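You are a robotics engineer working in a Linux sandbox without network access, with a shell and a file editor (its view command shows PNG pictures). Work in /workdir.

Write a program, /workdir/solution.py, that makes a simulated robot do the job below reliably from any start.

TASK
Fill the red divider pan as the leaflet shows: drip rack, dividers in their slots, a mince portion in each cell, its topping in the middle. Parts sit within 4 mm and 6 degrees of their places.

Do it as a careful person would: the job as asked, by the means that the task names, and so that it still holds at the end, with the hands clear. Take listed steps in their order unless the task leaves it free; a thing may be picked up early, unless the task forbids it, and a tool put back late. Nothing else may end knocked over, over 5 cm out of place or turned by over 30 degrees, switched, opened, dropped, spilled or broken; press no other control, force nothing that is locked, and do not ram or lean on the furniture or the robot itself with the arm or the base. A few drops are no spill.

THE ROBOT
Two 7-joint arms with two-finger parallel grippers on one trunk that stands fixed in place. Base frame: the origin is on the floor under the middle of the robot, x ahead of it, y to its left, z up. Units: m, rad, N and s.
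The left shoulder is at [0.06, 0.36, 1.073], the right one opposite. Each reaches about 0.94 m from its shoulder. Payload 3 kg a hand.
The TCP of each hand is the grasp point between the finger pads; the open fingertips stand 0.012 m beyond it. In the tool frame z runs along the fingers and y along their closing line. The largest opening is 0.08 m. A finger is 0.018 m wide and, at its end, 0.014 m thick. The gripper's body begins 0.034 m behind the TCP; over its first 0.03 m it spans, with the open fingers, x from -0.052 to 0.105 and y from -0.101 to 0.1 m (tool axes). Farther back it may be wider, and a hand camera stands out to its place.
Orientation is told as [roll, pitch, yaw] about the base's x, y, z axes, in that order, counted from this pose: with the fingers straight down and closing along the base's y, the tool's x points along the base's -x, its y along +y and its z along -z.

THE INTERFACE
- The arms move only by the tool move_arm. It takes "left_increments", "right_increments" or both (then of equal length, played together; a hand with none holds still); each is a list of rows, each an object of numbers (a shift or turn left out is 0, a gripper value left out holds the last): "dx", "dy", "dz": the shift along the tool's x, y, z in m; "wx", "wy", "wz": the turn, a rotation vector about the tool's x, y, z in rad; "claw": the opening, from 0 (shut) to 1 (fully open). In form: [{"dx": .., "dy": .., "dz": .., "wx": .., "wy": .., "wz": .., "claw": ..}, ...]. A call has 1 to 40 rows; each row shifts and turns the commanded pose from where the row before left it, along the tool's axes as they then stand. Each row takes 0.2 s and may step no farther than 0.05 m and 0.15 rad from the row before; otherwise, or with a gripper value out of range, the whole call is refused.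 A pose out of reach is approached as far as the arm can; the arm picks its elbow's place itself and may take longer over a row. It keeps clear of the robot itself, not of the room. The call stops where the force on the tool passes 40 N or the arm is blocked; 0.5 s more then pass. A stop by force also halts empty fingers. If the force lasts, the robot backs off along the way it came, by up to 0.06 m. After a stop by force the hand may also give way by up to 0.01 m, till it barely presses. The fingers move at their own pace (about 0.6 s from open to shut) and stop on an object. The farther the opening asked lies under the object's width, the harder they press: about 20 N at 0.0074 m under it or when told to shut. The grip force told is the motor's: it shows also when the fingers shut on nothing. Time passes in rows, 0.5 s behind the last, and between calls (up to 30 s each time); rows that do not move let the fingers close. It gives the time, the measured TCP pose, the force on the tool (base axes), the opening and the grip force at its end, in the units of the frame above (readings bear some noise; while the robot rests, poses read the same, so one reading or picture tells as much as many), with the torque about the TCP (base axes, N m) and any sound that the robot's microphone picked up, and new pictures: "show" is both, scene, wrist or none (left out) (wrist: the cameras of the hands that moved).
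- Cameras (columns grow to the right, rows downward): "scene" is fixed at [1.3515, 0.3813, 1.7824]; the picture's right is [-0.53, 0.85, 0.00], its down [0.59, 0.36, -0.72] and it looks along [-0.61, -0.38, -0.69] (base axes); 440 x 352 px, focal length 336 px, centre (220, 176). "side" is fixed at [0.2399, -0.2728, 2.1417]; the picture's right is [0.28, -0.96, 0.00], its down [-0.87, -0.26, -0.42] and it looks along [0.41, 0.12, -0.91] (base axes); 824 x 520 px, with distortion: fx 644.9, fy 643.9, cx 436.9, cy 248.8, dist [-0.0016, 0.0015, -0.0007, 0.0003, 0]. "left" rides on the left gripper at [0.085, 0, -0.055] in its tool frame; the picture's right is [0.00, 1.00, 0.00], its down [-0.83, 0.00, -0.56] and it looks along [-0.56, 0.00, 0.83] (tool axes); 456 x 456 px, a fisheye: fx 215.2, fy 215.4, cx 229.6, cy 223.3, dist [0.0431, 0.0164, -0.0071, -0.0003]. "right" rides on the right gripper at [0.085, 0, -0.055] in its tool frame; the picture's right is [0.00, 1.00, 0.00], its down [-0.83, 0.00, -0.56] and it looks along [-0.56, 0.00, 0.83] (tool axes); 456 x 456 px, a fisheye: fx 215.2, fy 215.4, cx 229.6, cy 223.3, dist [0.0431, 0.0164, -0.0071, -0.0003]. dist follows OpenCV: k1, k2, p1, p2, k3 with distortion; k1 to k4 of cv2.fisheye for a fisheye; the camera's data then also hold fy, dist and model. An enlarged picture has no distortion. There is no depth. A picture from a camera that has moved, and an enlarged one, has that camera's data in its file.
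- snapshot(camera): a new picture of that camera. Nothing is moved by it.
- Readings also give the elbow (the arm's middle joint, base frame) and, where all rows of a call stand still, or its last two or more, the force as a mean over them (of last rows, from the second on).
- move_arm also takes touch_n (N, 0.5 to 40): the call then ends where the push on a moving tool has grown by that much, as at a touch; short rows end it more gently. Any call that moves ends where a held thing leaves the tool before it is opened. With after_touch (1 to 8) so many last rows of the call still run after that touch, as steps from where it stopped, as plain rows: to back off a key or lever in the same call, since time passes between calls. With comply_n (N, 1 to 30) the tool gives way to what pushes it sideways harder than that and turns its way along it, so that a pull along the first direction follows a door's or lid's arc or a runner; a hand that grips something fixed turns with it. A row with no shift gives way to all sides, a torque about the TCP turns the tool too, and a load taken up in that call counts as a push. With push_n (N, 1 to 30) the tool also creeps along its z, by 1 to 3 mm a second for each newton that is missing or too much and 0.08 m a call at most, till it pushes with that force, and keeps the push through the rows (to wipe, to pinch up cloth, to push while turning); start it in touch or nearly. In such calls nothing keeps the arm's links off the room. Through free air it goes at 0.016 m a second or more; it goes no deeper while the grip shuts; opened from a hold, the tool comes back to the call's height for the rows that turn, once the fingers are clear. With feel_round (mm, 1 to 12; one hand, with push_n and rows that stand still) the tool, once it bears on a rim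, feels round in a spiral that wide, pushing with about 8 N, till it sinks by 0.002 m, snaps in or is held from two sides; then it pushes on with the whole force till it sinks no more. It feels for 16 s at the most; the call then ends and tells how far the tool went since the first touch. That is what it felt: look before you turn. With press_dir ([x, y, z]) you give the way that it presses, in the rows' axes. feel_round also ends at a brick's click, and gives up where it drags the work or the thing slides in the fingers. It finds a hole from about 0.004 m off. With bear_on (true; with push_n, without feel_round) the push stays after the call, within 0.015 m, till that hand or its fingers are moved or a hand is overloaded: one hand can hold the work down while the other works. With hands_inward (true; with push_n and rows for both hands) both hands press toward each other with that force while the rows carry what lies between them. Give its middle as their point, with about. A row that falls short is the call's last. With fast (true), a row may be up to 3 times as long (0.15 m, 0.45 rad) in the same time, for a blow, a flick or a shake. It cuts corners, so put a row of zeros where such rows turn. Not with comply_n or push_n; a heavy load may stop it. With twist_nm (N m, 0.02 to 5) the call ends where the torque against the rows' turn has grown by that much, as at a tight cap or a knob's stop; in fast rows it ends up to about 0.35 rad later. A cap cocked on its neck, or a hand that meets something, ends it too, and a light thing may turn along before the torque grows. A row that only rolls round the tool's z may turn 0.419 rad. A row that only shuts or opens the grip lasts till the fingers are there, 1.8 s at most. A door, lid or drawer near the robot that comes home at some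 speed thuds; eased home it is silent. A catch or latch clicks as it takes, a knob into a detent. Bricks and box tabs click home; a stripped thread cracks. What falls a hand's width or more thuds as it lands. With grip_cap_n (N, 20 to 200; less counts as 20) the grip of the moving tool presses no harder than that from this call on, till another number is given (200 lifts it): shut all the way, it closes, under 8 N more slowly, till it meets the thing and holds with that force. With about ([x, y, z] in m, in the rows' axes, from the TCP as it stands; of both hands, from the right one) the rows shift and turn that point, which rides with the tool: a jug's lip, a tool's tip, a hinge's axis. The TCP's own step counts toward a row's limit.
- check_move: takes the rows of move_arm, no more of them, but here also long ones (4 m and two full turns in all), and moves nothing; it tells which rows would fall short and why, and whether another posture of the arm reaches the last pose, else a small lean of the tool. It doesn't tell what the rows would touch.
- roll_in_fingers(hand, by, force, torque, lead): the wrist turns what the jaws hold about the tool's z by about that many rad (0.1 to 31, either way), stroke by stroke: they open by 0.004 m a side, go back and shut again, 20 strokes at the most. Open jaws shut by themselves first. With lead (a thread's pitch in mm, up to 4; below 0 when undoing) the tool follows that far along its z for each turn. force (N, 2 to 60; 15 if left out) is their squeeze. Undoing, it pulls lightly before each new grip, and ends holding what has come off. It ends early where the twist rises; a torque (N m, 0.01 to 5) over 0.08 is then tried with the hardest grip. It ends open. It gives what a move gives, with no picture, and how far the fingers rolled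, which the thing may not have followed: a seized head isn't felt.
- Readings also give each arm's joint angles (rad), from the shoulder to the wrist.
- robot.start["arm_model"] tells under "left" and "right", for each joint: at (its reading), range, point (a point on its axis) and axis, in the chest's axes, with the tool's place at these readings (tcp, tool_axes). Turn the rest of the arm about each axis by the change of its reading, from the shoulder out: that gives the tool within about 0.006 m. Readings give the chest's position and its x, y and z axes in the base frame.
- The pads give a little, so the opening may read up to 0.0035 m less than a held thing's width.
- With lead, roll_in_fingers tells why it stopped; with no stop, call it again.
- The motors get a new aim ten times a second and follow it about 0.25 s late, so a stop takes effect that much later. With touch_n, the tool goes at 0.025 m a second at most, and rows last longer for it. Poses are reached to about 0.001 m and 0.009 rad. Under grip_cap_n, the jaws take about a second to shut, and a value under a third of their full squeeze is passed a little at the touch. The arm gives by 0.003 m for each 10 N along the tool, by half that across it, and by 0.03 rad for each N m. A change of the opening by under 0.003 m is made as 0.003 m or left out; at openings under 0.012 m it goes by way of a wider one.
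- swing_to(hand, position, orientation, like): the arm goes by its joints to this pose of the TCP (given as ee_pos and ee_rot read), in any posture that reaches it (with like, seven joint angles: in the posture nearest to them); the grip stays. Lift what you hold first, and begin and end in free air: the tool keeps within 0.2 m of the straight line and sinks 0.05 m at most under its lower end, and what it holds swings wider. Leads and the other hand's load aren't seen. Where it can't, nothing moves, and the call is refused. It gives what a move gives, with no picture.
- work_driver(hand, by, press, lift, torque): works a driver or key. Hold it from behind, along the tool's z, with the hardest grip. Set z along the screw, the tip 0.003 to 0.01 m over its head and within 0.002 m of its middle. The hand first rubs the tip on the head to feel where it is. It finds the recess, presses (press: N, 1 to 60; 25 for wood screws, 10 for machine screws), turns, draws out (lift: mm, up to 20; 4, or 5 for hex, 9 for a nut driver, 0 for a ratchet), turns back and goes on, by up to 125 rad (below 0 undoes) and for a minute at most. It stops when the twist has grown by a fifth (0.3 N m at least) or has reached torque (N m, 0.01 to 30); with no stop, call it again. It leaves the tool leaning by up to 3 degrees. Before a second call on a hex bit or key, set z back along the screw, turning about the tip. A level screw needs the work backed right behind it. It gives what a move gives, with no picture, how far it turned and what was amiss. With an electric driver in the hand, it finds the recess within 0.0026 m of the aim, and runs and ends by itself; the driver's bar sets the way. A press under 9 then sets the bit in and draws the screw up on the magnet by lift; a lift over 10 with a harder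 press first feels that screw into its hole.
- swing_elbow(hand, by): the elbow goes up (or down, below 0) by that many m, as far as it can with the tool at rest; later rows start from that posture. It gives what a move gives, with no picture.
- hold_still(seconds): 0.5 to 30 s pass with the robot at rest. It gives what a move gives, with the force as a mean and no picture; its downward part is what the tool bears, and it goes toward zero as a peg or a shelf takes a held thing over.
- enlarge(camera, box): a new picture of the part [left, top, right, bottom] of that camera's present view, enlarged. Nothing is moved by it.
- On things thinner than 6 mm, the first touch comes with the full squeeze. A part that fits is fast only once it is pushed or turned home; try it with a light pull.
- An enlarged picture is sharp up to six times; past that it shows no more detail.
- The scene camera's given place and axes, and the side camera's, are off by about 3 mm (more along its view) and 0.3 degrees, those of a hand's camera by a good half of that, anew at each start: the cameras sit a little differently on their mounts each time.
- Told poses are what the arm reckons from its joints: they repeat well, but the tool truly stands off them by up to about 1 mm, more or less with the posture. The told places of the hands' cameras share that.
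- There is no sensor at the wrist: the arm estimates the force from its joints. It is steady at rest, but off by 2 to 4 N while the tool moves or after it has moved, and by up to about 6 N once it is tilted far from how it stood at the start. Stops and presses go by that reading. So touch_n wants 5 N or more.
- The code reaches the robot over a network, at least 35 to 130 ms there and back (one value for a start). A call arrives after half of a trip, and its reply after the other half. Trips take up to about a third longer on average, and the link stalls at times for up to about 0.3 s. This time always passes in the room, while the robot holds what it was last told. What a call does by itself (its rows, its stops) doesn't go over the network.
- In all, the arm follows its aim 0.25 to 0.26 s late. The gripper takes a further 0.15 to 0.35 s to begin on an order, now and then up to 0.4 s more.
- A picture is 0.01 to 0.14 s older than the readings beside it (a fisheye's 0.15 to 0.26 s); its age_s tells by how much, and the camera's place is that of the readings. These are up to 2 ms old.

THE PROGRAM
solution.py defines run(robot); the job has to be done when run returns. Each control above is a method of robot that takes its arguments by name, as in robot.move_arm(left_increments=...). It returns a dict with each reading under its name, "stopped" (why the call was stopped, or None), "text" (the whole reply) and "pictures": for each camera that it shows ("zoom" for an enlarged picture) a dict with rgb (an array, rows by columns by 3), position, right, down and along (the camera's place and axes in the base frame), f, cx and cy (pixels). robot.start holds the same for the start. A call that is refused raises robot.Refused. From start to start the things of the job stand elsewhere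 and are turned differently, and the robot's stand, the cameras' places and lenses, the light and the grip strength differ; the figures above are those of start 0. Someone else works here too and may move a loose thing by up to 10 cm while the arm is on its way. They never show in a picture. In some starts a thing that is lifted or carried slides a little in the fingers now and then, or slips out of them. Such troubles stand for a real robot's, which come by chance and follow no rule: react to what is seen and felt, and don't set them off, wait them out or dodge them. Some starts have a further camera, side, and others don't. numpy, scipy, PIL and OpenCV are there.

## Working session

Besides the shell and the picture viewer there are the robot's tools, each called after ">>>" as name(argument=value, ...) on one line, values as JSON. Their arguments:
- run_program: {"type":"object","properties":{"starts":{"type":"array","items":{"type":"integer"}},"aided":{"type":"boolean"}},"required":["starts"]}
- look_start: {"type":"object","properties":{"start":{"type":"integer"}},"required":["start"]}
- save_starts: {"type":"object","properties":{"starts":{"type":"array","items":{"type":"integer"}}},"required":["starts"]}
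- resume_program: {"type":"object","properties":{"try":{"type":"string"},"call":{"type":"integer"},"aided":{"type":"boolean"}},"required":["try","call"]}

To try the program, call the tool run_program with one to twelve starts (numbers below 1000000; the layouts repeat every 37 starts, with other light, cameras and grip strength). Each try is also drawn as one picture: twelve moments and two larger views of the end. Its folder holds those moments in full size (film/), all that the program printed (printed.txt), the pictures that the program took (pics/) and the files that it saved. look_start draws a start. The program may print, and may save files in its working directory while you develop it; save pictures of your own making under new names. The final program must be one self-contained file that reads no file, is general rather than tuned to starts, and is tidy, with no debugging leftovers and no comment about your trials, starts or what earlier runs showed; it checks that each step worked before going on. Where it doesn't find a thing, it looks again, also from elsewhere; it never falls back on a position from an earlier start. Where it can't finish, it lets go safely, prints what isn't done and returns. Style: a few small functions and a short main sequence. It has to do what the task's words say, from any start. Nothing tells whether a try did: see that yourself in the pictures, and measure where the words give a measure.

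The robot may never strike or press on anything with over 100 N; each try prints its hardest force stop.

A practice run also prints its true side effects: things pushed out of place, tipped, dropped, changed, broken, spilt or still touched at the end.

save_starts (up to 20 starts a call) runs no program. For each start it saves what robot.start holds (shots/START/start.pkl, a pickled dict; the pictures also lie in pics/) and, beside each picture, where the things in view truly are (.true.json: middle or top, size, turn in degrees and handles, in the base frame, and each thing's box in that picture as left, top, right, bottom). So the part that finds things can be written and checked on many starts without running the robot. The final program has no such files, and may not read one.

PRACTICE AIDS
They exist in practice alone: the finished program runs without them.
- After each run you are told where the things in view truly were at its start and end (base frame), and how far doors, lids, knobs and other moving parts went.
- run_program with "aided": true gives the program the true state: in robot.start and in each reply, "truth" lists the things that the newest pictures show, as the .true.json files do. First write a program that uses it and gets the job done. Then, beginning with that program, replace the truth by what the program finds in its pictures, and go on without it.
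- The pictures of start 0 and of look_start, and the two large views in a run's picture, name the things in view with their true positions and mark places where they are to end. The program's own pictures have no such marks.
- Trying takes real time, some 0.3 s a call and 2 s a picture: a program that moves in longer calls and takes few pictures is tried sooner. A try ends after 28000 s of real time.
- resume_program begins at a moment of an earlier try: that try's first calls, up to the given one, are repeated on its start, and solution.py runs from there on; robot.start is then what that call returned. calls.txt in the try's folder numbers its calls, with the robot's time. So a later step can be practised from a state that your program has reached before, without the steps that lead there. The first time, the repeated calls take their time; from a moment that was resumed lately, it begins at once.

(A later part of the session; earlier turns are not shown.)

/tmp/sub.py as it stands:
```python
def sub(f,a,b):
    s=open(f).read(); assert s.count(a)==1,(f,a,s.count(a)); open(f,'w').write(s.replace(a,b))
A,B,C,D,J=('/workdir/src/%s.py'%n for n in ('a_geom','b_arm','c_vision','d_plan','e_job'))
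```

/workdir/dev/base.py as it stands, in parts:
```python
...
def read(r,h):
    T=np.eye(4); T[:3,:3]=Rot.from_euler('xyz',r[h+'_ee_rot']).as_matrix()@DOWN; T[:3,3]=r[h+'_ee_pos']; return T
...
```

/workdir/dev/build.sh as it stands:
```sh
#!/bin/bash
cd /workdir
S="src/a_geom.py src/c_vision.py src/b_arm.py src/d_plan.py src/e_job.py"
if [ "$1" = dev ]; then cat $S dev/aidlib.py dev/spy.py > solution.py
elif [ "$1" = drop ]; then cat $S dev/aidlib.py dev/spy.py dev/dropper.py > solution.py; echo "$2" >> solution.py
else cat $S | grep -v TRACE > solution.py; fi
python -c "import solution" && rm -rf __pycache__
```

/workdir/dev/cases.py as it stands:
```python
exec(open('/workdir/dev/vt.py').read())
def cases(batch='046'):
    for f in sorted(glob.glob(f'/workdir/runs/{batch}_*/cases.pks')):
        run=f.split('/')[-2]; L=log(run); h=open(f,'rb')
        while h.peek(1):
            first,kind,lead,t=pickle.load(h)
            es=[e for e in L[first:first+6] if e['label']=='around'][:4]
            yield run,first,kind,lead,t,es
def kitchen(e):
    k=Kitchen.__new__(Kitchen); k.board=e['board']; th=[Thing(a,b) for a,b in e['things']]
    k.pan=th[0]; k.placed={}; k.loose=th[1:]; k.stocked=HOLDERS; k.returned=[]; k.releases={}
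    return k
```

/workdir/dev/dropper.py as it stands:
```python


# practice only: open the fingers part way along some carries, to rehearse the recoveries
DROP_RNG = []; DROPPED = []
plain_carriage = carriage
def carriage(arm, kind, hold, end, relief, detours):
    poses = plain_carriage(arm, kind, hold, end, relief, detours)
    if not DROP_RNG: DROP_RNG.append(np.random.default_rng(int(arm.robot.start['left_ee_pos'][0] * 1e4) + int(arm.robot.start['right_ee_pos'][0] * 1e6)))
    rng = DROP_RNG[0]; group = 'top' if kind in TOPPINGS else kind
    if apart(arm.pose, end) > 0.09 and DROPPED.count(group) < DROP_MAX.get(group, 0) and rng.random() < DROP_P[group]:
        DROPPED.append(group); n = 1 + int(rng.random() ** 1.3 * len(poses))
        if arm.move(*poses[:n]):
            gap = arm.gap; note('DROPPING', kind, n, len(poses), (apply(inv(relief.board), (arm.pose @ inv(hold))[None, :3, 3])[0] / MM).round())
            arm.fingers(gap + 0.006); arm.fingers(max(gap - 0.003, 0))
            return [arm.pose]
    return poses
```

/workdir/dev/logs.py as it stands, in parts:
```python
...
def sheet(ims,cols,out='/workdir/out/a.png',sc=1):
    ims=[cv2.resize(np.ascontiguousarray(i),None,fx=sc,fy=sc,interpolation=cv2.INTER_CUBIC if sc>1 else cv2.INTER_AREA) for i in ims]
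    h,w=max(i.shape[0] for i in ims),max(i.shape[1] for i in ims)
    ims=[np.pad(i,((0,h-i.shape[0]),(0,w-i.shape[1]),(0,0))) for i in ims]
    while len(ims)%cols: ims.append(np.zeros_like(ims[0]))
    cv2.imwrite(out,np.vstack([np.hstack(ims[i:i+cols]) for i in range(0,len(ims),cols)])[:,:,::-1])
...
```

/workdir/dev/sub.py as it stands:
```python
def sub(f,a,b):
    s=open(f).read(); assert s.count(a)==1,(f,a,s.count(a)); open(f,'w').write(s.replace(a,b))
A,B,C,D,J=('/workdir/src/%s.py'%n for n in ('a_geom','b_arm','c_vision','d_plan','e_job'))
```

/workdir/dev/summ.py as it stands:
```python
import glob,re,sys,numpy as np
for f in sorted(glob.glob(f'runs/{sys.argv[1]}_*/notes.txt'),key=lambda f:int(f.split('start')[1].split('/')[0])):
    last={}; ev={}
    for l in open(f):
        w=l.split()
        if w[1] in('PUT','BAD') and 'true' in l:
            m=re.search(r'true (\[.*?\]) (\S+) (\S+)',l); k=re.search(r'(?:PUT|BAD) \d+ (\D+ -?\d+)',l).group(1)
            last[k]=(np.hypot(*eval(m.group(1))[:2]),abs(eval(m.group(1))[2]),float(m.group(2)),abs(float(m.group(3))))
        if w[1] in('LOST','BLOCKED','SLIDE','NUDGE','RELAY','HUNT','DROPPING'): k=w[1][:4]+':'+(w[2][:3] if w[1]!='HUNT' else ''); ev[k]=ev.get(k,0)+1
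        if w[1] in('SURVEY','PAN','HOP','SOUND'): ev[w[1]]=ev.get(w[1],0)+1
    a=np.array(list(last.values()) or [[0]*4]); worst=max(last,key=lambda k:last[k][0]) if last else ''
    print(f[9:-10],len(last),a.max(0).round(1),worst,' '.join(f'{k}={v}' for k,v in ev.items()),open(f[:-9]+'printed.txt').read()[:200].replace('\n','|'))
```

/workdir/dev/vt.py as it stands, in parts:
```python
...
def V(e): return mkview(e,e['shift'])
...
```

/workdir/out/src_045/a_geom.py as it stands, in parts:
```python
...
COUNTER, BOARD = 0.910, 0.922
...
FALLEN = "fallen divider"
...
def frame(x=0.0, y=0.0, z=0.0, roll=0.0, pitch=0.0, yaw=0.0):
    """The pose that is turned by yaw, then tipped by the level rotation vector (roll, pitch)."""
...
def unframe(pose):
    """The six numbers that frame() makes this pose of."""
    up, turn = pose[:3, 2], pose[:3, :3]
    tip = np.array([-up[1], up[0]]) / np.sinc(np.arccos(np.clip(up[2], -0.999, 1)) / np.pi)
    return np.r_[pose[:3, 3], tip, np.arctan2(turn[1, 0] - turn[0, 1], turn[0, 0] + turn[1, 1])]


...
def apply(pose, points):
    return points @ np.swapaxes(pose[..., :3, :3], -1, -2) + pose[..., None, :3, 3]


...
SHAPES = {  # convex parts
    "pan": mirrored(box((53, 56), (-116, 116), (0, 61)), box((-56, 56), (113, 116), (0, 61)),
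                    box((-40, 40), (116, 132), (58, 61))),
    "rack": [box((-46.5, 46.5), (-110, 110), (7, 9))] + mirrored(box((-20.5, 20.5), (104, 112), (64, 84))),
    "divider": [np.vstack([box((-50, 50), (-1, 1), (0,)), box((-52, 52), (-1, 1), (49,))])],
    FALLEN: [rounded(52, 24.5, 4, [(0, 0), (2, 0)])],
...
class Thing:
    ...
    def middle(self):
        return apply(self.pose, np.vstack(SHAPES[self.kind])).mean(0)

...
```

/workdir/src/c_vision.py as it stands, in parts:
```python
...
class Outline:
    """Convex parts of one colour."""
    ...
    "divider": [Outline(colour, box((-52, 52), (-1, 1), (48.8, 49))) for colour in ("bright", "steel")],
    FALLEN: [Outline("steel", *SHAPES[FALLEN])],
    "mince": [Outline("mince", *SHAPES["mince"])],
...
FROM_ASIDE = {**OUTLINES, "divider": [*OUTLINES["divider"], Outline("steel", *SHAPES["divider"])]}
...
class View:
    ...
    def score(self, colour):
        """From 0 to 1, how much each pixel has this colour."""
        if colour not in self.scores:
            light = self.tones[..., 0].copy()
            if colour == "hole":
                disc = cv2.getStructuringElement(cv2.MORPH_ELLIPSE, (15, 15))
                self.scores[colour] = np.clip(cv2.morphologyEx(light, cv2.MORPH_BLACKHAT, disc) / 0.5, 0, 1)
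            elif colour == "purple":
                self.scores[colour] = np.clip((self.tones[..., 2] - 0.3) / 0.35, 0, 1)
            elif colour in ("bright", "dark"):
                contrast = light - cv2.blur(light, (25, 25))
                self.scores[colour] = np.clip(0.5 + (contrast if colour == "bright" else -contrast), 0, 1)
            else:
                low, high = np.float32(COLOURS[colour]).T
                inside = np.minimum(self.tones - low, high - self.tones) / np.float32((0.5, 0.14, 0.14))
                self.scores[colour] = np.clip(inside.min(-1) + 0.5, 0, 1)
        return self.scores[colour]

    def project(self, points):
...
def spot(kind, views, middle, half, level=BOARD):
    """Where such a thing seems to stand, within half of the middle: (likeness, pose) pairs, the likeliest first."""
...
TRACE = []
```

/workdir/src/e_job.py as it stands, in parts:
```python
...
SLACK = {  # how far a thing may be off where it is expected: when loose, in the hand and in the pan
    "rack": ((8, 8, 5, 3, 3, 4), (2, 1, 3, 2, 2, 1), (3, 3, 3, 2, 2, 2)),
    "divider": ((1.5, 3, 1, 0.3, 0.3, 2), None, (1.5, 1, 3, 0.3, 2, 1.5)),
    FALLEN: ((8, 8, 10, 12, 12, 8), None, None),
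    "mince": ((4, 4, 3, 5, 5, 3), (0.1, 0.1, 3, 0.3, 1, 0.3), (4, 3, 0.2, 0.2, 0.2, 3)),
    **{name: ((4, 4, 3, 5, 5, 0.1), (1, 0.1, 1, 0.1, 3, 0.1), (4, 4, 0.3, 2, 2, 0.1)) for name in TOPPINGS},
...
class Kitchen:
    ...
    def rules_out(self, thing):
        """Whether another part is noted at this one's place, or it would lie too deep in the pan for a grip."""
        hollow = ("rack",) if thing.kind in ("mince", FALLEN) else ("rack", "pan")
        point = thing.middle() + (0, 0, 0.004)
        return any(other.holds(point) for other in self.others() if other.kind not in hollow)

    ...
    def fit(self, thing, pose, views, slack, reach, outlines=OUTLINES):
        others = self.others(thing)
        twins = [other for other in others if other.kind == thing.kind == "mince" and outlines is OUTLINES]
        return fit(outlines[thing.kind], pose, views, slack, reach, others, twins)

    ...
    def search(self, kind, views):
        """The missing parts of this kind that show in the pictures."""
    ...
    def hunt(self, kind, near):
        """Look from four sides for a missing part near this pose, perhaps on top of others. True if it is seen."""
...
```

```bash
cd /workdir; dev/build.sh; python dev/summ.py 050 | cut -c1-220; grep -H -E "DROPPING|HUNT" runs/050_*/notes.txt | sed 's/runs.050_start//; s/.notes.txt//' | cut -c1-170 | grep -v "^123" | head -80
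```

```text
start119 12 [2.6 0.3 0.  1. ] orange pepper -82 SURVEY=2 LOST:div=2 HUNT:=4 DROP:div=1 SLID:fal=2 PAN=4 SLID:min=2 DROP:oni=1 LOST:oni=1 NUDG:egg=1 NUDG:ora=1 
start120 12 [1.9 0.3 0.  2. ] onion 82 SURVEY=1 DROP:div=1 LOST:div=1 HUNT:=2 SLID:min=2 DROP:gre=1 LOST:gre=1 PAN=1 NUDG:egg=1 
start121 12 [3.  0.3 0.  0. ] green pepper 28 SURVEY=1 PAN=7 DROP:div=1 LOST:div=1 HOP=3 HUNT:=4 SLID:min=7 NUDG:gre=1 DROP:egg=1 LOST:egg=1 
start122 11 [36.5  4.7 90.   2. ] egg -28 SURVEY=14 PAN=1 SLID:min=3 DROP:min=1 LOST:min=1 HOP=3 DROP:egg=1 LOST:egg=1 HUNT:=13 Not done: the egg at -28 mm along the pan isn't at its place|Not done: the orange pepper at 
start123 2 [146.7  39.  110.    0. ] divider 54 SURVEY=13 DROP:div=1 LOST:div=1 HUNT:=22 HOP=1 Not done: the divider at +54 mm along the pan isn't at its place|Not done: the divider at +0 mm along the pan isn't at its pl
start124 12 [3.  0.3 0.  1. ] mince 28 SURVEY=2 SLID:min=4 RELA:min=1 DROP:min=1 LOST:min=1 HUNT:=3 NUDG:oni=1 NUDG:egg=1 DROP:ora=1 LOST:ora=1 
start125 12 [2.  0.3 0.  1. ] rack 0 SURVEY=1 DROP:div=1 LOST:div=1 DROP:min=1 LOST:min=1 HUNT:=2 RELA:min=1 SLID:min=5 NUDG:oni=1 
start126 12 [ 2.2  4.7 90.   8. ] mince -82 SURVEY=1 DROP:div=1 LOST:div=1 HUNT:=3 DROP:min=1 LOST:min=1 SLID:min=2 RELA:min=1 NUDG:gre=1 HOP=5 DROP:egg=1 LOST:egg=1 
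start127 12 [1.8 0.3 0.  1. ] mince -82 SURVEY=1 DROP:div=1 LOST:div=1 HUNT:=6 SLID:fal=2 DROP:min=1 LOST:min=1 SLID:min=5 NUDG:oni=1 DROP:gre=1 LOST:gre=1 NUDG:egg=1 
start128 12 [2.1 0.3 0.  1. ] mince 82 SURVEY=3 HUNT:=6 LOST:div=1 DROP:min=1 LOST:min=1 SLID:min=5 RELA:min=1 DROP:oni=1 LOST:oni=1 NUDG:gre=1 NUDG:ora=1 
119:180 HUNT 17 divider [678.43, 278.74, 949.47] True ('divider', 'err[-0.6, 0.4, -1.3] tilt 1/0 yaw -0.2') [(0.65, 'divider', [679.0, 316.0, 957.0]), (0.65, 'divider', [
119:213 DROPPING divider 4 23 [-88.0, 215.0, 27.0]
119:241 HUNT 23 divider [678.41, 275.67, 949.63] True ('fallen divider', 'err[-0.4, -0.4, -1.1] tilt 0/90 yaw 0.3') [(0.79, 'fallen divider', [687.0, 282.0, 934.0]), (0.7
119:339 HUNT 31 fallen divider [806.27, 350.76, 933.18] True ('fallen divider', 'err[0.2, -1.2, 0.0] tilt 0/90 yaw 0.8') [(0.9, 'fallen divider', [777.0, 332.0, 923.0]), 
119:386 HUNT 36 fallen divider [801.43, 290.17, 922.0] True ('fallen divider', 'err[-0.5, -1.5, 0.0] tilt 0/90 yaw 0.9') [(0.96, 'fallen divider', [799.0, 296.0, 922.0]),
119:696 DROPPING onion 21 22 [25.0, 104.0, 102.0]
120:87 DROPPING divider 2 11 [-32.0, 200.0, 28.0]
120:111 HUNT 14 divider [684.5, 361.16, 949.5] True ('divider', 'err[-0.4, 0.9, -0.1] tilt 1/0 yaw -0.6') [(0.86, 'divider', [685.0, 360.0, 946.0]), (0.85, 'divider', [68
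120:487 DROPPING green pepper 9 20 [-18.0, -98.0, 30.0]
120:513 HUNT 47 green pepper [698.49, 62.94, 952.1] True ('green pepper', 'err[-0.5, -0.0, 0.7] tilt 0/0 yaw 0.0') [(0.96, 'green pepper', [699.0, 63.0, 927.0]), (0.96, '
121:188 DROPPING divider 1 21 [-44.0, 356.0, 27.0]
121:216 HUNT 20 divider [672.36, 365.93, 949.23] True ('divider', 'err[-3.2, 1.4, -0.6] tilt 1/5 yaw -0.3') [(0.72, 'divider', [668.0, 366.0, 945.0]), (0.72, 'divider', [
121:393 HUNT 33 mince [737.19, -199.28, 921.75] True ('mince', 'err[0.8, -0.3, 0.7] tilt 0/0 yaw 0.4') [(0.9, 'mince', [738.0, -199.0, 945.0]), (0.9, 'mince', [738.0, -19
121:523 HUNT 44 mince [730.09, -287.39, 922.04] True ('mince', 'err[0.0, 1.5, -0.2] tilt 0/0 yaw 0.2') [(0.87, 'mince', [732.0, -288.0, 944.0]), (0.87, 'mince', [732.0, -
121:780 DROPPING egg 10 17 [-40.0, -137.0, 101.0]
121:806 HUNT 66 egg [676.93, -126.99, 1023.12] True ('egg', 'err[0.9, 0.2, 0.7] tilt 0/0 yaw 0.0') [(0.97, 'egg', [676.0, -127.0, 927.0]), (0.97, 'egg', [676.0, -127.0, 9
122:290 DROPPING mince 12 14 [22.0, 29.0, 78.0]
122:667 DROPPING egg 33 35 [-27.0, -2.0, 77.0]
122:693 HUNT 52 egg [688.88, 9.58, 998.23] False [(0.1, 'egg', [675.0, 9.0, 944.0]), (0.09, 'egg', [675.0, 8.0, 944.0]), (-0.02, 'egg', [643.0, 146.0, 987.0]), (-0.08, 'e
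122:744 HUNT 60 egg [688.88, 9.58, 998.23] False [(0.13, 'egg', [674.0, 9.0, 942.0]), (0.13, 'egg', [674.0, 9.0, 943.0]), (-0.01, 'egg', [643.0, 146.0, 987.0]), (-0.04, '
122:802 HUNT 69 egg [718.88, 39.58, 998.23] False [(0.06, 'egg', [801.0, 35.0, 996.0]), (-0.06, 'egg', [683.0, 181.0, 932.0]), (-0.07, 'egg', [683.0, 183.0, 928.0]), (-0.
122:863 HUNT 78 egg [658.88, -20.42, 998.23] False [(-0.0, 'egg', [634.0, 114.0, 989.0]), (-0.03, 'egg', [634.0, -160.0, 986.0]), (-0.05, 'egg', [618.0, 125.0, 928.0]), (
122:918 HUNT 87 egg [688.88, 9.58, 998.23] False [(0.14, 'egg', [675.0, 9.0, 944.0]), (-0.0, 'egg', [643.0, 143.0, 988.0]), (-0.02, 'egg', [640.0, -136.0, 982.0]), (-0.11
122:973 HUNT 96 egg [718.88, 39.58, 998.23] False [(0.06, 'egg', [802.0, 67.0, 984.0]), (-0.04, 'egg', [683.0, 181.0, 932.0]), (-0.07, 'egg', [684.0, 181.0, 928.0]), (-0.
122:1038 HUNT 105 egg [658.88, -20.42, 998.23] False [(-0.05, 'egg', [632.0, 116.0, 985.0]), (-0.09, 'egg', [617.0, -172.0, 920.0]), (-0.09, 'egg', [666.0, 124.0, 975.0])
122:1096 HUNT 114 egg [688.88, 9.58, 998.23] False [(0.12, 'egg', [674.0, 9.0, 942.0]), (0.12, 'egg', [674.0, 9.0, 942.0]), (-0.01, 'egg', [643.0, 146.0, 988.0]), (-0.05,
122:1158 HUNT 123 egg [718.88, 39.58, 998.23] False [(0.06, 'egg', [800.0, 34.0, 997.0]), (-0.07, 'egg', [684.0, 179.0, 934.0]), (-0.09, 'egg', [683.0, 182.0, 927.0]), (-
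122:1213 HUNT 132 egg [658.88, -20.42, 998.23] False [(0.0, 'egg', [634.0, 113.0, 989.0]), (-0.05, 'egg', [618.0, 125.0, 927.0]), (-0.06, 'egg', [619.0, 131.0, 928.0]), (
122:1277 HUNT 141 egg [688.88, 9.58, 998.23] False [(0.12, 'egg', [675.0, 9.0, 944.0]), (-0.01, 'egg', [642.0, 145.0, 987.0]), (-0.09, 'egg', [667.0, 145.0, 980.0]), (-0.
122:1334 HUNT 150 egg [718.88, 39.58, 998.23] False [(-0.04, 'egg', [683.0, 182.0, 932.0]), (-0.04, 'egg', [802.0, 44.0, 973.0]), (-0.09, 'egg', [717.0, 177.0, 977.0]), (
122:1390 HUNT 159 egg [658.88, -20.42, 998.23] False [(-0.08, 'egg', [666.0, 121.0, 978.0]), (-0.1, 'egg', [617.0, -176.0, 919.0]), (-0.1, 'egg', [784.0, -92.0, 974.0]), 
124:330 DROPPING mince 1 10 [-64.0, -178.0, 76.0]
124:363 HUNT 32 mince [691.95, 43.9, 998.5] True ('mince', 'err[0.7, 1.6, 0.4] tilt 0/0 yaw 0.4') [(0.87, 'mince', [694.0, 45.0, 945.0]), (0.86, 'mince', [694.0, 45.0, 94
124:456 HUNT 41 mince [776.72, 13.68, 922.17] True ('mince', 'err[0.3, 0.4, 0.3] tilt 0/0 yaw 0.8') [(0.87, 'mince', [781.0, 18.0, 945.0]), (0.87, 'mince', [781.0, 18.0, 
124:718 DROPPING orange pepper 17 26 [-89.0, -27.0, 37.0]
124:743 HUNT 67 orange pepper [665.36, 194.68, 959.04] True ('orange pepper', 'err[-1.2, 2.1, 0.2] tilt 0/0 yaw 0.0') [(0.68, 'orange pepper', [665.0, 195.0, 927.0]), (0.
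125:116 DROPPING divider 25 25 [51.0, 106.0, 77.0]
125:258 DROPPING mince 5 21 [22.0, -247.0, 58.0]
125:303 HUNT 25 mince [788.34, -188.83, 980.55] True ('mince', 'err[-1.0, -0.4, -0.4] tilt 0/0 yaw -0.2') [(0.91, 'mince', [786.0, -193.0, 944.0]), (0.91, 'mince', [786.0
125:532 HUNT 41 mince [811.25, -143.61, 921.86] True ('mince', 'err[-0.5, -0.4, -0.0] tilt 0/0 yaw -0.1') [(0.87, 'mince', [815.0, -134.0, 945.0]), (0.87, 'mince', [815.0
126:93 DROPPING divider 5 13 [-5.0, 132.0, 77.0]
126:119 HUNT 14 divider [760.85, 341.94, 998.83] True ('fallen divider', 'err[-0.8, -0.0, 0.0] tilt 0/90 yaw 0.3') [(0.89, 'fallen divider', [788.0, 344.0, 923.0]), (0.89
126:278 DROPPING mince 14 61 [60.0, -212.0, 85.0]
126:304 HUNT 31 mince [825.72, -2.2, 1006.51] True ('mince', 'err[0.5, -0.6, 0.0] tilt 4/90 yaw -79.1') [(0.7, 'mince', [872.0, -27.0, 947.0]), (0.7, 'mince', [871.0, -28
126:699 DROPPING egg 21 30 [-24.0, -189.0, 34.0]
126:730 HUNT 60 egg [741.25, 21.13, 955.91] True ('egg', 'err[0.3, -0.2, 1.0] tilt 0/0 yaw 0.0') [(0.97, 'egg', [743.0, 22.0, 928.0]), (0.97, 'egg', [743.0, 22.0, 928.0])
127:133 DROPPING divider 2 16 [-77.0, 266.0, 28.0]
127:161 HUNT 17 divider [488.6, 325.86, 949.7] True ('fallen divider', 'err[-0.3, 1.0, -0.2] tilt 47/44 yaw -1.6') [(0.65, 'fallen divider', [510.0, 328.0, 940.0]), (0.54
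127:248 HUNT 25 fallen divider [603.84, 273.2, 932.44] True ('fallen divider', 'err[-0.6, 0.4, 0.2] tilt 15/104 yaw -0.7') [(0.86, 'fallen divider', [551.0, 306.0, 930.0]
127:292 HUNT 30 fallen divider [599.21, 306.54, 928.58] True ('fallen divider', 'err[-0.4, 0.3, 0.0] tilt 0/90 yaw -0.5') [(0.96, 'fallen divider', [586.0, 305.0, 923.0])
127:387 DROPPING mince 5 28 [62.0, -220.0, 16.0]
127:419 HUNT 41 mince [628.17, -160.26, 937.6] True ('mince', 'err[0.8, 0.4, -0.3] tilt 0/0 yaw 0.2') [(0.86, 'mince', [629.0, -160.0, 944.0]), (0.86, 'mince', [629.0, -1
127:622 HUNT 58 mince [504.64, -130.75, 921.78] True ('mince', 'err[1.3, -0.3, -0.0] tilt 0/0 yaw -0.7') [(0.85, 'mince', [507.0, -130.0, 945.0]), (0.85, 'mince', [507.0,
127:763 DROPPING green pepper 2 24 [-69.0, 80.0, 15.0]
127:789 HUNT 72 green pepper [496.76, 140.51, 937.5] True ('green pepper', 'err[0.2, 0.4, 0.9] tilt 0/0 yaw 0.0') [(0.95, 'green pepper', [497.0, 141.0, 928.0]), (0.95, '
128:232 HUNT 20 divider [679.18, 400.46, 922.02] True ('divider', 'err[-1.9, 1.0, -0.5] tilt 7/6 yaw -0.5') [(0.74, 'divider', [680.0, 400.0, 945.0]), (0.74, 'divider', [
128:317 HUNT 29 divider [731.58, 413.34, 951.34] True ('divider', 'err[-1.2, -0.2, -0.2] tilt 1/0 yaw -0.5') [(0.76, 'divider', [724.0, 445.0, 958.0]), (0.75, 'divider', 
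128:384 DROPPING mince 1 11 [-99.0, 5.0, 16.0]
128:412 HUNT 38 mince [667.21, 116.47, 937.7] True ('mince', 'err[-0.8, -0.8, 0.8] tilt 0/0 yaw -0.2') [(0.83, 'mince', [667.0, 116.0, 945.0]), (0.83, 'mince', [667.0, 11
128:609 HUNT 53 mince [786.22, -67.85, 922.17] True ('mince', 'err[1.1, -0.2, -0.2] tilt 0/0 yaw 0.1') [(0.88, 'mince', [803.0, -70.0, 944.0]), (0.88, 'mince', [803.0, -7
128:694 HUNT 61 mince [828.06, -195.19, 919.46] True ('mince', 'err[0.9, -1.1, -1.3] tilt 0/0 yaw -0.5') [(0.89, 'mince', [837.0, -194.0, 943.0]), (0.89, 'mince', [837.0,
128:855 DROPPING onion 11 34 [-59.0, -162.0, 21.0]
128:882 HUNT 76 onion [707.8, -50.72, 942.65] True ('onion', 'err[-0.8, -0.1, -1.4] tilt 0/0 yaw 0.0') [(0.95, 'onion', [707.0, -50.0, 924.0]), (0.95, 'onion', [707.0, -5
```

```bash
cd /workdir; grep -n -A14 "DROPPING egg" runs/050_start122/notes.txt | cut -c1-260; echo; grep -A10 DROPPING runs/050_start123/notes.txt | cut -c1-300
```

```text
75:667 DROPPING egg 33 35 [-27.0, -2.0, 77.0]
76-674 LOST egg
77-679 BAD 48 egg -28 0.24 unseen true [-36.5, -1.1, 3.7] 11 -0
78-693 HUNT 52 egg [688.88, 9.58, 998.23] False [(0.1, 'egg', [675.0, 9.0, 944.0]), (0.09, 'egg', [675.0, 8.0, 944.0]), (-0.02, 'egg', [643.0, 146.0, 987.0]), (-0.08, 'egg', [666.0, 144.0, 982.0])]
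79-744 HUNT 60 egg [688.88, 9.58, 998.23] False [(0.13, 'egg', [674.0, 9.0, 942.0]), (0.13, 'egg', [674.0, 9.0, 943.0]), (-0.01, 'egg', [643.0, 146.0, 987.0]), (-0.04, 'egg', [640.0, -142.0, 981.0])]
80-744 SURVEY 60 missing ['egg']
81-744    orange pepper err[2.0, -0.7, -2.2] tilt 32/21 yaw 0.0
82-752 BAD 61 egg -28 0.33 unseen true [-36.5, -1.1, 3.7] 11 -0
83-802 HUNT 69 egg [718.88, 39.58, 998.23] False [(0.06, 'egg', [801.0, 35.0, 996.0]), (-0.06, 'egg', [683.0, 181.0, 932.0]), (-0.07, 'egg', [683.0, 183.0, 928.0]), (-0.1, 'egg', [783.0, -92.0, 978.0])]
84-802 SURVEY 69 missing ['egg']
85-802    orange pepper err[0.4, 0.6, -3.0] tilt 31/21 yaw 0.0
86-809 BAD 70 egg -28 0.35 unseen true [-36.5, -1.1, 3.7] 11 -0
87-813 HOP True right [-1.417, 0.304, 1.73, 1.948, -0.623, 1.168, -1.824]
88-863 HUNT 78 egg [658.88, -20.42, 998.23] False [(-0.0, 'egg', [634.0, 114.0, 989.0]), (-0.03, 'egg', [634.0, -160.0, 986.0]), (-0.05, 'egg', [618.0, 125.0, 928.0]), (-0.12, 'egg', [617.0, -177.0, 919.0])]
89-863 SURVEY 78 missing ['egg']

95 DROPPING divider 11 25 [-70.0, 146.0, 76.0]
101 LOST divider
106 BAD 10 divider 54 0.23 unseen true [-145.0, 22.5, -39.0] 110 0
120 HUNT 14 divider [546.77, 206.34, 998.1] False [(0.29, 'divider', [531.0, 310.0, 990.0]), (0.23, 'divider', [597.0, 146.0, 990.0]), (0.17, 'fallen divider', [482.0, 308.0, 923.0]), (0.04, 'divider', [707.0, 323.0, 950.0])]
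187 HUNT 22 divider [546.77, 206.34, 998.1] False [(0.2, 'divider', [533.0, 331.0, 993.0]), (0.18, 'fallen divider', [483.0, 306.0, 922.0]), (0.15, 'divider', [705.0, 299.0, 952.0]), (0.04, 'divider', [616.0, 354.0, 994.0])]
221 HUNT 26 divider [531.5, 350.92, 922.0] True ('divider', 'err[-1.2, -1.1, 48.9] tilt 1/0 yaw 0.3') [(0.49, 'divider', [529.0, 349.0, 995.0]), (0.11, 'fallen divider', [643.0, 500.0, 935.0]), (0.09, 'divider', [379.0, 288.0, 996.0]), (0.08, 'divider', [380.0, 353.0, 997.0])]
221 SURVEY 26 missing []
221    onion err[-0.6, -0.3, -0.1] tilt 34/0 yaw 0.0
221    divider err[-1.2, -1.1, 48.9] tilt 1/0 yaw 0.3
236 pre 27 divider 0.52 err[-3.3, -0.9, 48.7] tilt 1/0 yaw 0.0
240 pinch left 0.0 30.7 lean [-1.0, 0.0, -90.0]
```

```bash
cd /workdir; cat >> dev/cases.py <<'E'
def hunts(run,ends):
    """(run, first, kind, near, truth, entries) of the hunts that end at these log numbers"""
    import re
    L=log(run); notes=open(f'/workdir/runs/{run}/notes.txt').read()
    for end,centre,tilt in ends:
        m=re.search(r'HUNT %d (\D+?) (\[.*?\])'%end,notes)
        yield run,end-3,m.group(1),np.array(eval(m.group(2)))/1000,{'centre':centre,'tilt':tilt},L[end-3:end+1]
E
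cat > dev/t_side.py <<'E'
exec(open('/workdir/dev/cases.py').read())
cs=[c for c in cases() if c[2]=='mince']+list(hunts('050_start126',[(31,[.872,-.027,.945],90)]))
ims=[]
for run,first,kind,lead,t,es in cs:
    k=kitchen(es[0]); views=[V(e) for e in es]; it=iter(views); k.look_down=lambda *a: next(it)
    if not k.hunt(kind,frame(*lead)): continue
    th=k.loose[-1]; x,y,z,*_,yaw=unframe(th.pose); out=[]
    for roll in (0,1,-1,2):
        P=frame(x,y,z+(.0235 if roll%2 else .021),yaw=yaw)@frame(roll=roll*np.pi/2)@frame(z=-.021)
        P2,q=k.fit(th,P,views,(3,3,3,2,2,2),.004); tr=TRACE[-4:]
        o=np.concatenate([t_[3] for t_ in tr]); w=np.concatenate([t_[4]*t_[6] for t_ in tr]); TRACE.clear()
        out.append('%d: q%.3f rms%.2f'%(roll,q,1000*np.sqrt(w@o**2/w.sum())))
    print(run[-3:],first,t['tilt'],' | '.join(out))
    if t['tilt']==90:
        for e,v in zip(es,views):
            c=v.project(np.array([t['centre']]))[0].astype(int); lo=np.clip(c-70,0,456-140)
            im=cv2.resize(e['pic']['rgb'][lo[1]:lo[1]+140,lo[0]:lo[0]+140],None,fx=2.2,fy=2.2,interpolation=cv2.INTER_CUBIC)
            p=(v.project(apply(frame(x,y,z,yaw=yaw),np.array([[0,.04,.04]])))[0]-lo)*2.2; cv2.circle(im,tuple(np.int32(p)),4,(0,255,255),-1)
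            ims.append(tag(im,f'{run[-3:]} {first}'))
sheet(ims,4)
E
python dev/t_side.py
```

```text
t60 25 0 0: q0.876 rms0.59 | 1: q0.808 rms0.80 | -1: q0.781 rms0.82 | 2: q0.887 rms0.58
t60 35 0 0: q0.855 rms0.67 | 1: q0.838 rms0.88 | -1: q0.826 rms0.81 | 2: q0.864 rms0.68
t61 25 0 0: q0.820 rms0.64 | 1: q0.769 rms0.72 | -1: q0.741 rms0.78 | 2: q0.811 rms0.63
t61 30 0 0: q0.881 rms0.57 | 1: q0.785 rms0.68 | -1: q0.827 rms0.67 | 2: q0.873 rms0.59
t61 35 0 0: q0.844 rms0.58 | 1: q0.820 rms0.78 | -1: q0.858 rms0.80 | 2: q0.855 rms0.57
t62 30 90 0: q0.802 rms0.80 | 1: q0.861 rms0.63 | -1: q0.833 rms0.68 | 2: q0.802 rms0.76
t62 35 0 0: q0.855 rms0.62 | 1: q0.821 rms0.87 | -1: q0.846 rms0.79 | 2: q0.859 rms0.65
t62 40 0 0: q0.826 rms0.63 | 1: q0.796 rms0.77 | -1: q0.808 rms0.71 | 2: q0.831 rms0.65
t63 25 90 0: q0.806 rms0.73 | 1: q0.856 rms0.59 | -1: q0.852 rms0.60 | 2: q0.789 rms0.74
t63 30 0 0: q0.833 rms0.58 | 1: q0.760 rms0.69 | -1: q0.768 rms0.73 | 2: q0.829 rms0.59
t65 25 0 0: q0.879 rms0.63 | 1: q0.835 rms0.72 | -1: q0.830 rms0.83 | 2: q0.876 rms0.60
t65 30 0 0: q0.855 rms0.62 | 1: q0.811 rms0.70 | -1: q0.771 rms0.84 | 2: q0.868 rms0.63
t65 35 0 0: q0.777 rms0.64 | 1: q0.788 rms0.66 | -1: q0.774 rms0.72 | 2: q0.782 rms0.64
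t67 25 0 0: q0.844 rms0.51 | 1: q0.707 rms0.71 | -1: q0.710 rms0.60 | 2: q0.828 rms0.51
t67 30 0 0: q0.844 rms0.69 | 1: q0.762 rms0.75 | -1: q0.756 rms0.81 | 2: q0.854 rms0.69
126 28 90 0: q0.744 rms0.78 | 1: q0.846 rms0.66 | -1: q0.862 rms0.62 | 2: q0.739 rms0.79
```

View /workdir/out/a.png

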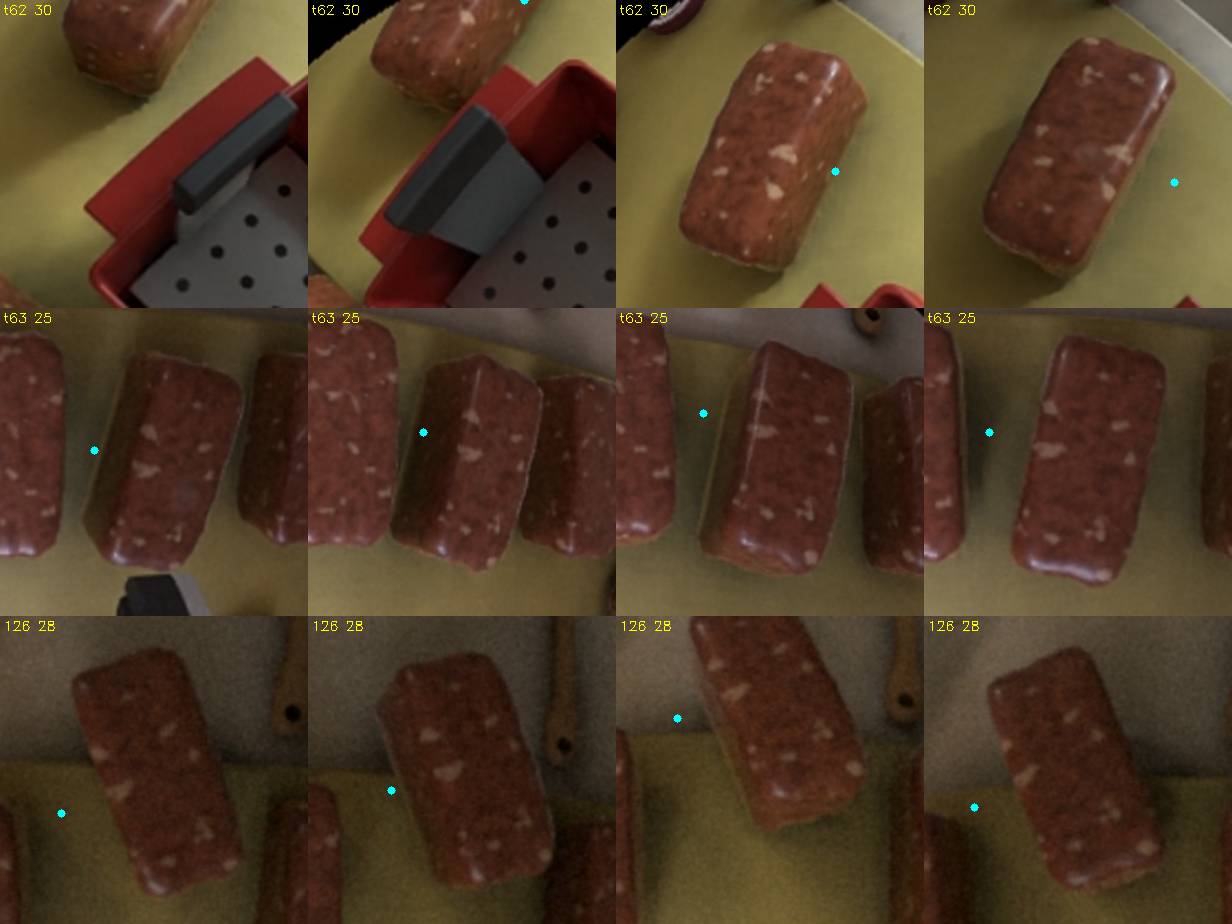

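```bash
cd /workdir; grep -A12 "HUNT 31" runs/050_start126/notes.txt | cut -c1-150; cat runs/0[45]*/notes.txt | awk '$2=="pinch" && $4>41 && $4<49 {printf "%.1f\n",$4}' | sort -n | uniq -c | tr '\n' ' '; grep -n " 30[0-9]\.\| 2[78][0-9]\." runs/050_start126/calls.txt | head -20; grep -n " 10[0-9]\.\| 9[0-9]\." runs/050_start123/calls.txt;  grep -n " 67[0-9]\.\| 66[0-9]\." runs/050_start122/calls.txt
cat > /tmp/e.py <<'E'
exec(open('dev/sub.py').read())
sub(C,'''            elif colour == "purple":''','''            elif colour == "plate":  # steel, which on the grey counter shows only by its shine
                self.scores[colour] = self.score("steel") * (0.4 + 0.8 * self.score("bright"))
            elif colour == "purple":''')
sub(C,'FALLEN: [Outline("steel", *SHAPES[FALLEN])]','FALLEN: [Outline("plate", *SHAPES[FALLEN])]')
E
python /tmp/e.py
cat > dev/t_rank.py <<'E'
exec(open('/workdir/dev/cases.py').read())
extra=list(hunts('050_start123',[(e,[.495,.162,.92],110) for e in (14,22)]))
for run,first,kind,lead,t,es in extra+[c for c in cases() if c[2]=='divider' and c[4]['tilt']>45]:
    form=FALLEN
    k=kitchen(es[0]); views=[V(e) for e in es]; out=[]
    for level in (0,.012):
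        sp=[(l,p) for l,p in spot(form,views,lead[:2],(.15,.15),BOARD+level) if not k.rules_out(Thing(form,p))]
        d=[norm(p[:2,3]-t['centre'][:2]) for l,p in sp]; i=int(np.argmin(d)); l,p=sp[i]
        r2=sum(a-1.5*norm(b[:2,3]-lead[:2])>l-1.5*norm(p[:2,3]-lead[:2]) for a,b in sp)
        th=Thing(form,p); th.pose,q=k.fit(th,p,views,SLACK[FALLEN][0],.008,FROM_ASIDE); TRACE.clear()
        out.append('rank %2d/%2d l%.2f top%.2f d%2.0f q%.2f r%.2f e%2.0f'%(i,r2,l,sp[0][0],1000*d[i],q,q-1.5*norm(p[:2,3]-lead[:2]),norm(th.middle()-t['centre'])*1000))
    print(run[-3:],first,t['tilt'],' | '.join(out),flush=True)
E
python dev/t_rank.py
```

```text
304 HUNT 31 mince [825.72, -2.2, 1006.51] True ('mince', 'err[0.5, -0.6, 0.0] tilt 4/90 yaw -79.1') [(0.7, 'mince', [872.0, -27.0, 947.0]), (0.7, 'min
314 pre 32 mince 0.82 err[-0.1, -0.5, 0.0] tilt 0/0 yaw 0.1
320 pinch left 45.7 5.2 lean [1.0, -20.0, -178.0]
337 held 33 0.54 [0.1, 0.0, -1.4] [-0.0, -0.0, 0.0] err[-0.2, 0.4, -1.5] tilt 6/6 yaw 0.7
337 pan True 0.74 [-0.82, -0.25] err[-0.8, -0.1, 0.0] tilt 0/0 yaw -0.2
357 BAD 34 mince 82 0.87 [2.5, 2.5, 0.2] [-0.0, -0.0, 1.0] true [1.9, 2.6, 0.0] 0 1
357 SLIDE mince [-2.63, 2.3]
370 PUT 35 mince 82 0.83 [-0.0, 0.1, 0.2] [-0.0, -0.0, 1.0] true [-1.3, -0.2, 0.0] 0 1
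379 pre 36 mince 0.8 err[0.7, -0.8, -0.4] tilt 0/0 yaw 0.8
384 pinch left 45.2 8.3 lean [1.0, -40.0, -178.0]
403 held 37 0.44 [0.1, -0.0, 2.7] [-0.0, -0.0, 0.0] err[0.0, -0.6, 2.8] tilt 0/0 yaw 0.4
403 pan True 0.71 [-1.51, 0.19] err[-1.0, 0.2, 0.0] tilt 0/0 yaw -0.6
421 PUT 38 mince 28 0.65 [0.4, 0.2, 0.3] [-0.0, -0.0, 1.0] true [-0.2, -1.4, 0.0] 0 -1
      1 42.3       1 42.8       1 42.9       1 43.1       1 43.2       2 43.7       1 43.8       1 44.0       1 44.1       2 44.3       1 44.9       1 45.2       9 45.4      13 45.5      12 45.6      13 45.7      33 45.8      42 45.9      26 46.0      19 46.1      14 46.2       2 46.3       2 46.4       3 47.8       2 47.9       2 48.1 122:122 270.5 s move_arm
123:123 271.7 s move_arm
124:124 273.1 s hold_still
125:125 274.0 s move_arm
126:126 277.6 s move_arm
127:127 278.8 s move_arm
128:128 279.9 s move_arm
129:129 280.8 s move_arm
130:130 281.9 s move_arm
131:131 283.0 s move_arm
132:132 283.9 s move_arm
133:133 287.4 s move_arm
134:134 288.9 s move_arm
140:140 300.6 s move_arm
141:141 302.2 s move_arm
142:142 303.8 s move_arm
32:32 90.1 s move_arm
33:33 91.1 s move_arm
34:34 91.8 s move_arm
35:35 94.9 s move_arm
36:36 96.0 s move_arm
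37:37 97.0 s move_arm
38:38 97.7 s move_arm
39:39 98.8 s move_arm
40:40 99.9 s move_arm
41:41 100.8 s move_arm
42:42 104.2 s move_arm
43:43 105.8 s move_arm
44:44 108.2 s move_arm
45:45 109.7 s move_arm
251:251 667.2 s move_arm
252:252 668.2 s move_arm
253:253 669.4 s move_arm
254:254 670.2 s move_arm
255:255 671.4 s move_arm
256:256 672.5 s move_arm
257:257 673.5 s move_arm
258:258 677.7 s move_arm
259:259 679.3 s move_arm
123 11 110 rank  3/ 0 l0.41 top0.46 d 2 q0.86 r0.75 e 2 | rank  4/ 0 l0.33 top0.43 d 2 q0.86 r0.75 e 2
123 19 110 rank  5/ 0 l0.35 top0.45 d 2 q0.77 r0.66 e 2 | rank  7/ 0 l0.30 top0.43 d 2 q0.77 r0.66 e 2
t60 10 90 rank  0/ 0 l0.60 top0.60 d 2 q0.93 r0.90 e 2 | rank  0/ 0 l0.71 top0.71 d 2 q0.93 r0.90 e 2
t60 20 90 rank  0/ 0 l0.76 top0.76 d 2 q0.98 r0.89 e 2 | rank  0/ 0 l0.59 top0.59 d 3 q0.98 r0.89 e 2
t61 10 98 rank  0/ 0 l0.70 top0.70 d 1 q0.96 r0.90 e 1 | rank  0/ 0 l0.74 top0.74 d 1 q0.95 r0.90 e 1
t61 15 107 rank  6/ 0 l0.38 top0.43 d 3 q0.78 r0.73 e 1 | rank  7/ 1 l0.33 top0.69 d 1 q0.78 r0.72 e 1
t62 15 69 rank  0/ 0 l0.51 top0.51 d 3 q0.90 r0.87 e 2 | rank  0/ 0 l0.63 top0.63 d 3 q0.90 r0.87 e 2
t62 20 70 rank  7/ 1 l0.37 top0.59 d 2 q0.72 r0.65 e 2 | rank  8/ 1 l0.30 top0.42 d 1 q0.72 r0.66 e 2
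t62 25 103 rank  0/ 0 l0.74 top0.74 d 2 q0.97 r0.88 e 1 | rank  0/ 0 l0.65 top0.65 d 2 q0.97 r0.88 e 1
t63 10 90 rank  0/ 0 l0.71 top0.71 d 1 q0.96 r0.90 e 1 | rank  0/ 0 l0.57 top0.57 d 1 q0.96 r0.90 e 1
t63 15 90 rank  0/ 0 l0.56 top0.56 d 1 q0.89 r0.83 e 1 | rank  0/ 0 l0.67 top0.67 d 1 q0.88 r0.82 e 1
t63 20 90 rank 24/10 l0.21 top0.61 d39 q0.33 r0.21 e39 | rank  0/ 1 l0.50 top0.50 d 3 q0.81 r0.76 e 3
t64 10 90 rank  0/ 0 l0.61 top0.61 d 1 q0.95 r0.90 e 0 | rank  0/ 0 l0.72 top0.72 d 1 q0.95 r0.90 e 0
t64 15 111 rank  1/ 1 l0.44 top0.61 d 1 q0.74 r0.68 e 1 | rank  4/ 0 l0.37 top0.41 d 1 q0.74 r0.68 e 1
t65 20 90 rank  9/27 l0.31 top0.47 d384 q0.31 r0.03 e1001 | rank 13/27 l0.30 top0.48 d387 q0.32 r0.04 e1001
t66 10 98 rank  5/ 1 l0.33 top0.44 d 1 q0.74 r0.60 e 1 | rank  5/ 1 l0.32 top0.43 d 2 q0.74 r0.60 e 1
t66 20 90 rank  0/ 0 l0.75 top0.75 d 2 q0.95 r0.89 e 1 | rank  0/ 0 l0.60 top0.60 d 1 q0.95 r0.90 e 1
t67 10 105 rank  0/ 0 l0.69 top0.69 d 2 q0.94 r0.88 e 1 | rank  0/ 0 l0.68 top0.68 d 0 q0.94 r0.88 e 1
t67 15 81 rank  0/ 0 l0.48 top0.48 d 2 q0.81 r0.73 e 0 | rank  0/ 0 l0.60 top0.60 d 1 q0.80 r0.73 e 0
t67 20 75 rank  0/ 0 l0.56 top0.56 d 1 q0.94 r0.90 e 1 | rank  0/ 0 l0.53 top0.53 d 1 q0.94 r0.90 e 1
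```

```bash
cd /workdir && wc -l src/*.py solution.py && grep -n "hunt\|level" src/e_job.py | head -60
```

```text
   124 src/a_geom.py
   168 src/b_arm.py
   270 src/c_vision.py
   219 src/d_plan.py
   500 src/e_job.py
  1272 solution.py
  2553 total
110:        fits = [(quality, quality, levelled(pose) if thing.kind == FALLEN else pose)]
136:    def hunt(self, kind, near):
142:        for form, level in product(alike(kind), BOARD + np.array([0, 0.012, 0.05])):
144:            spots = spot(form, views, near[:2, 3], (0.15, 0.15), level)
213:                self.hunt(thing.kind, frame(aside, aside) @ thing.pose)
268:        return self.hunt(thing.kind, motion @ thing.pose)
435:        return step in self.placed or self.hunt(thing.kind, thing.pose)
```

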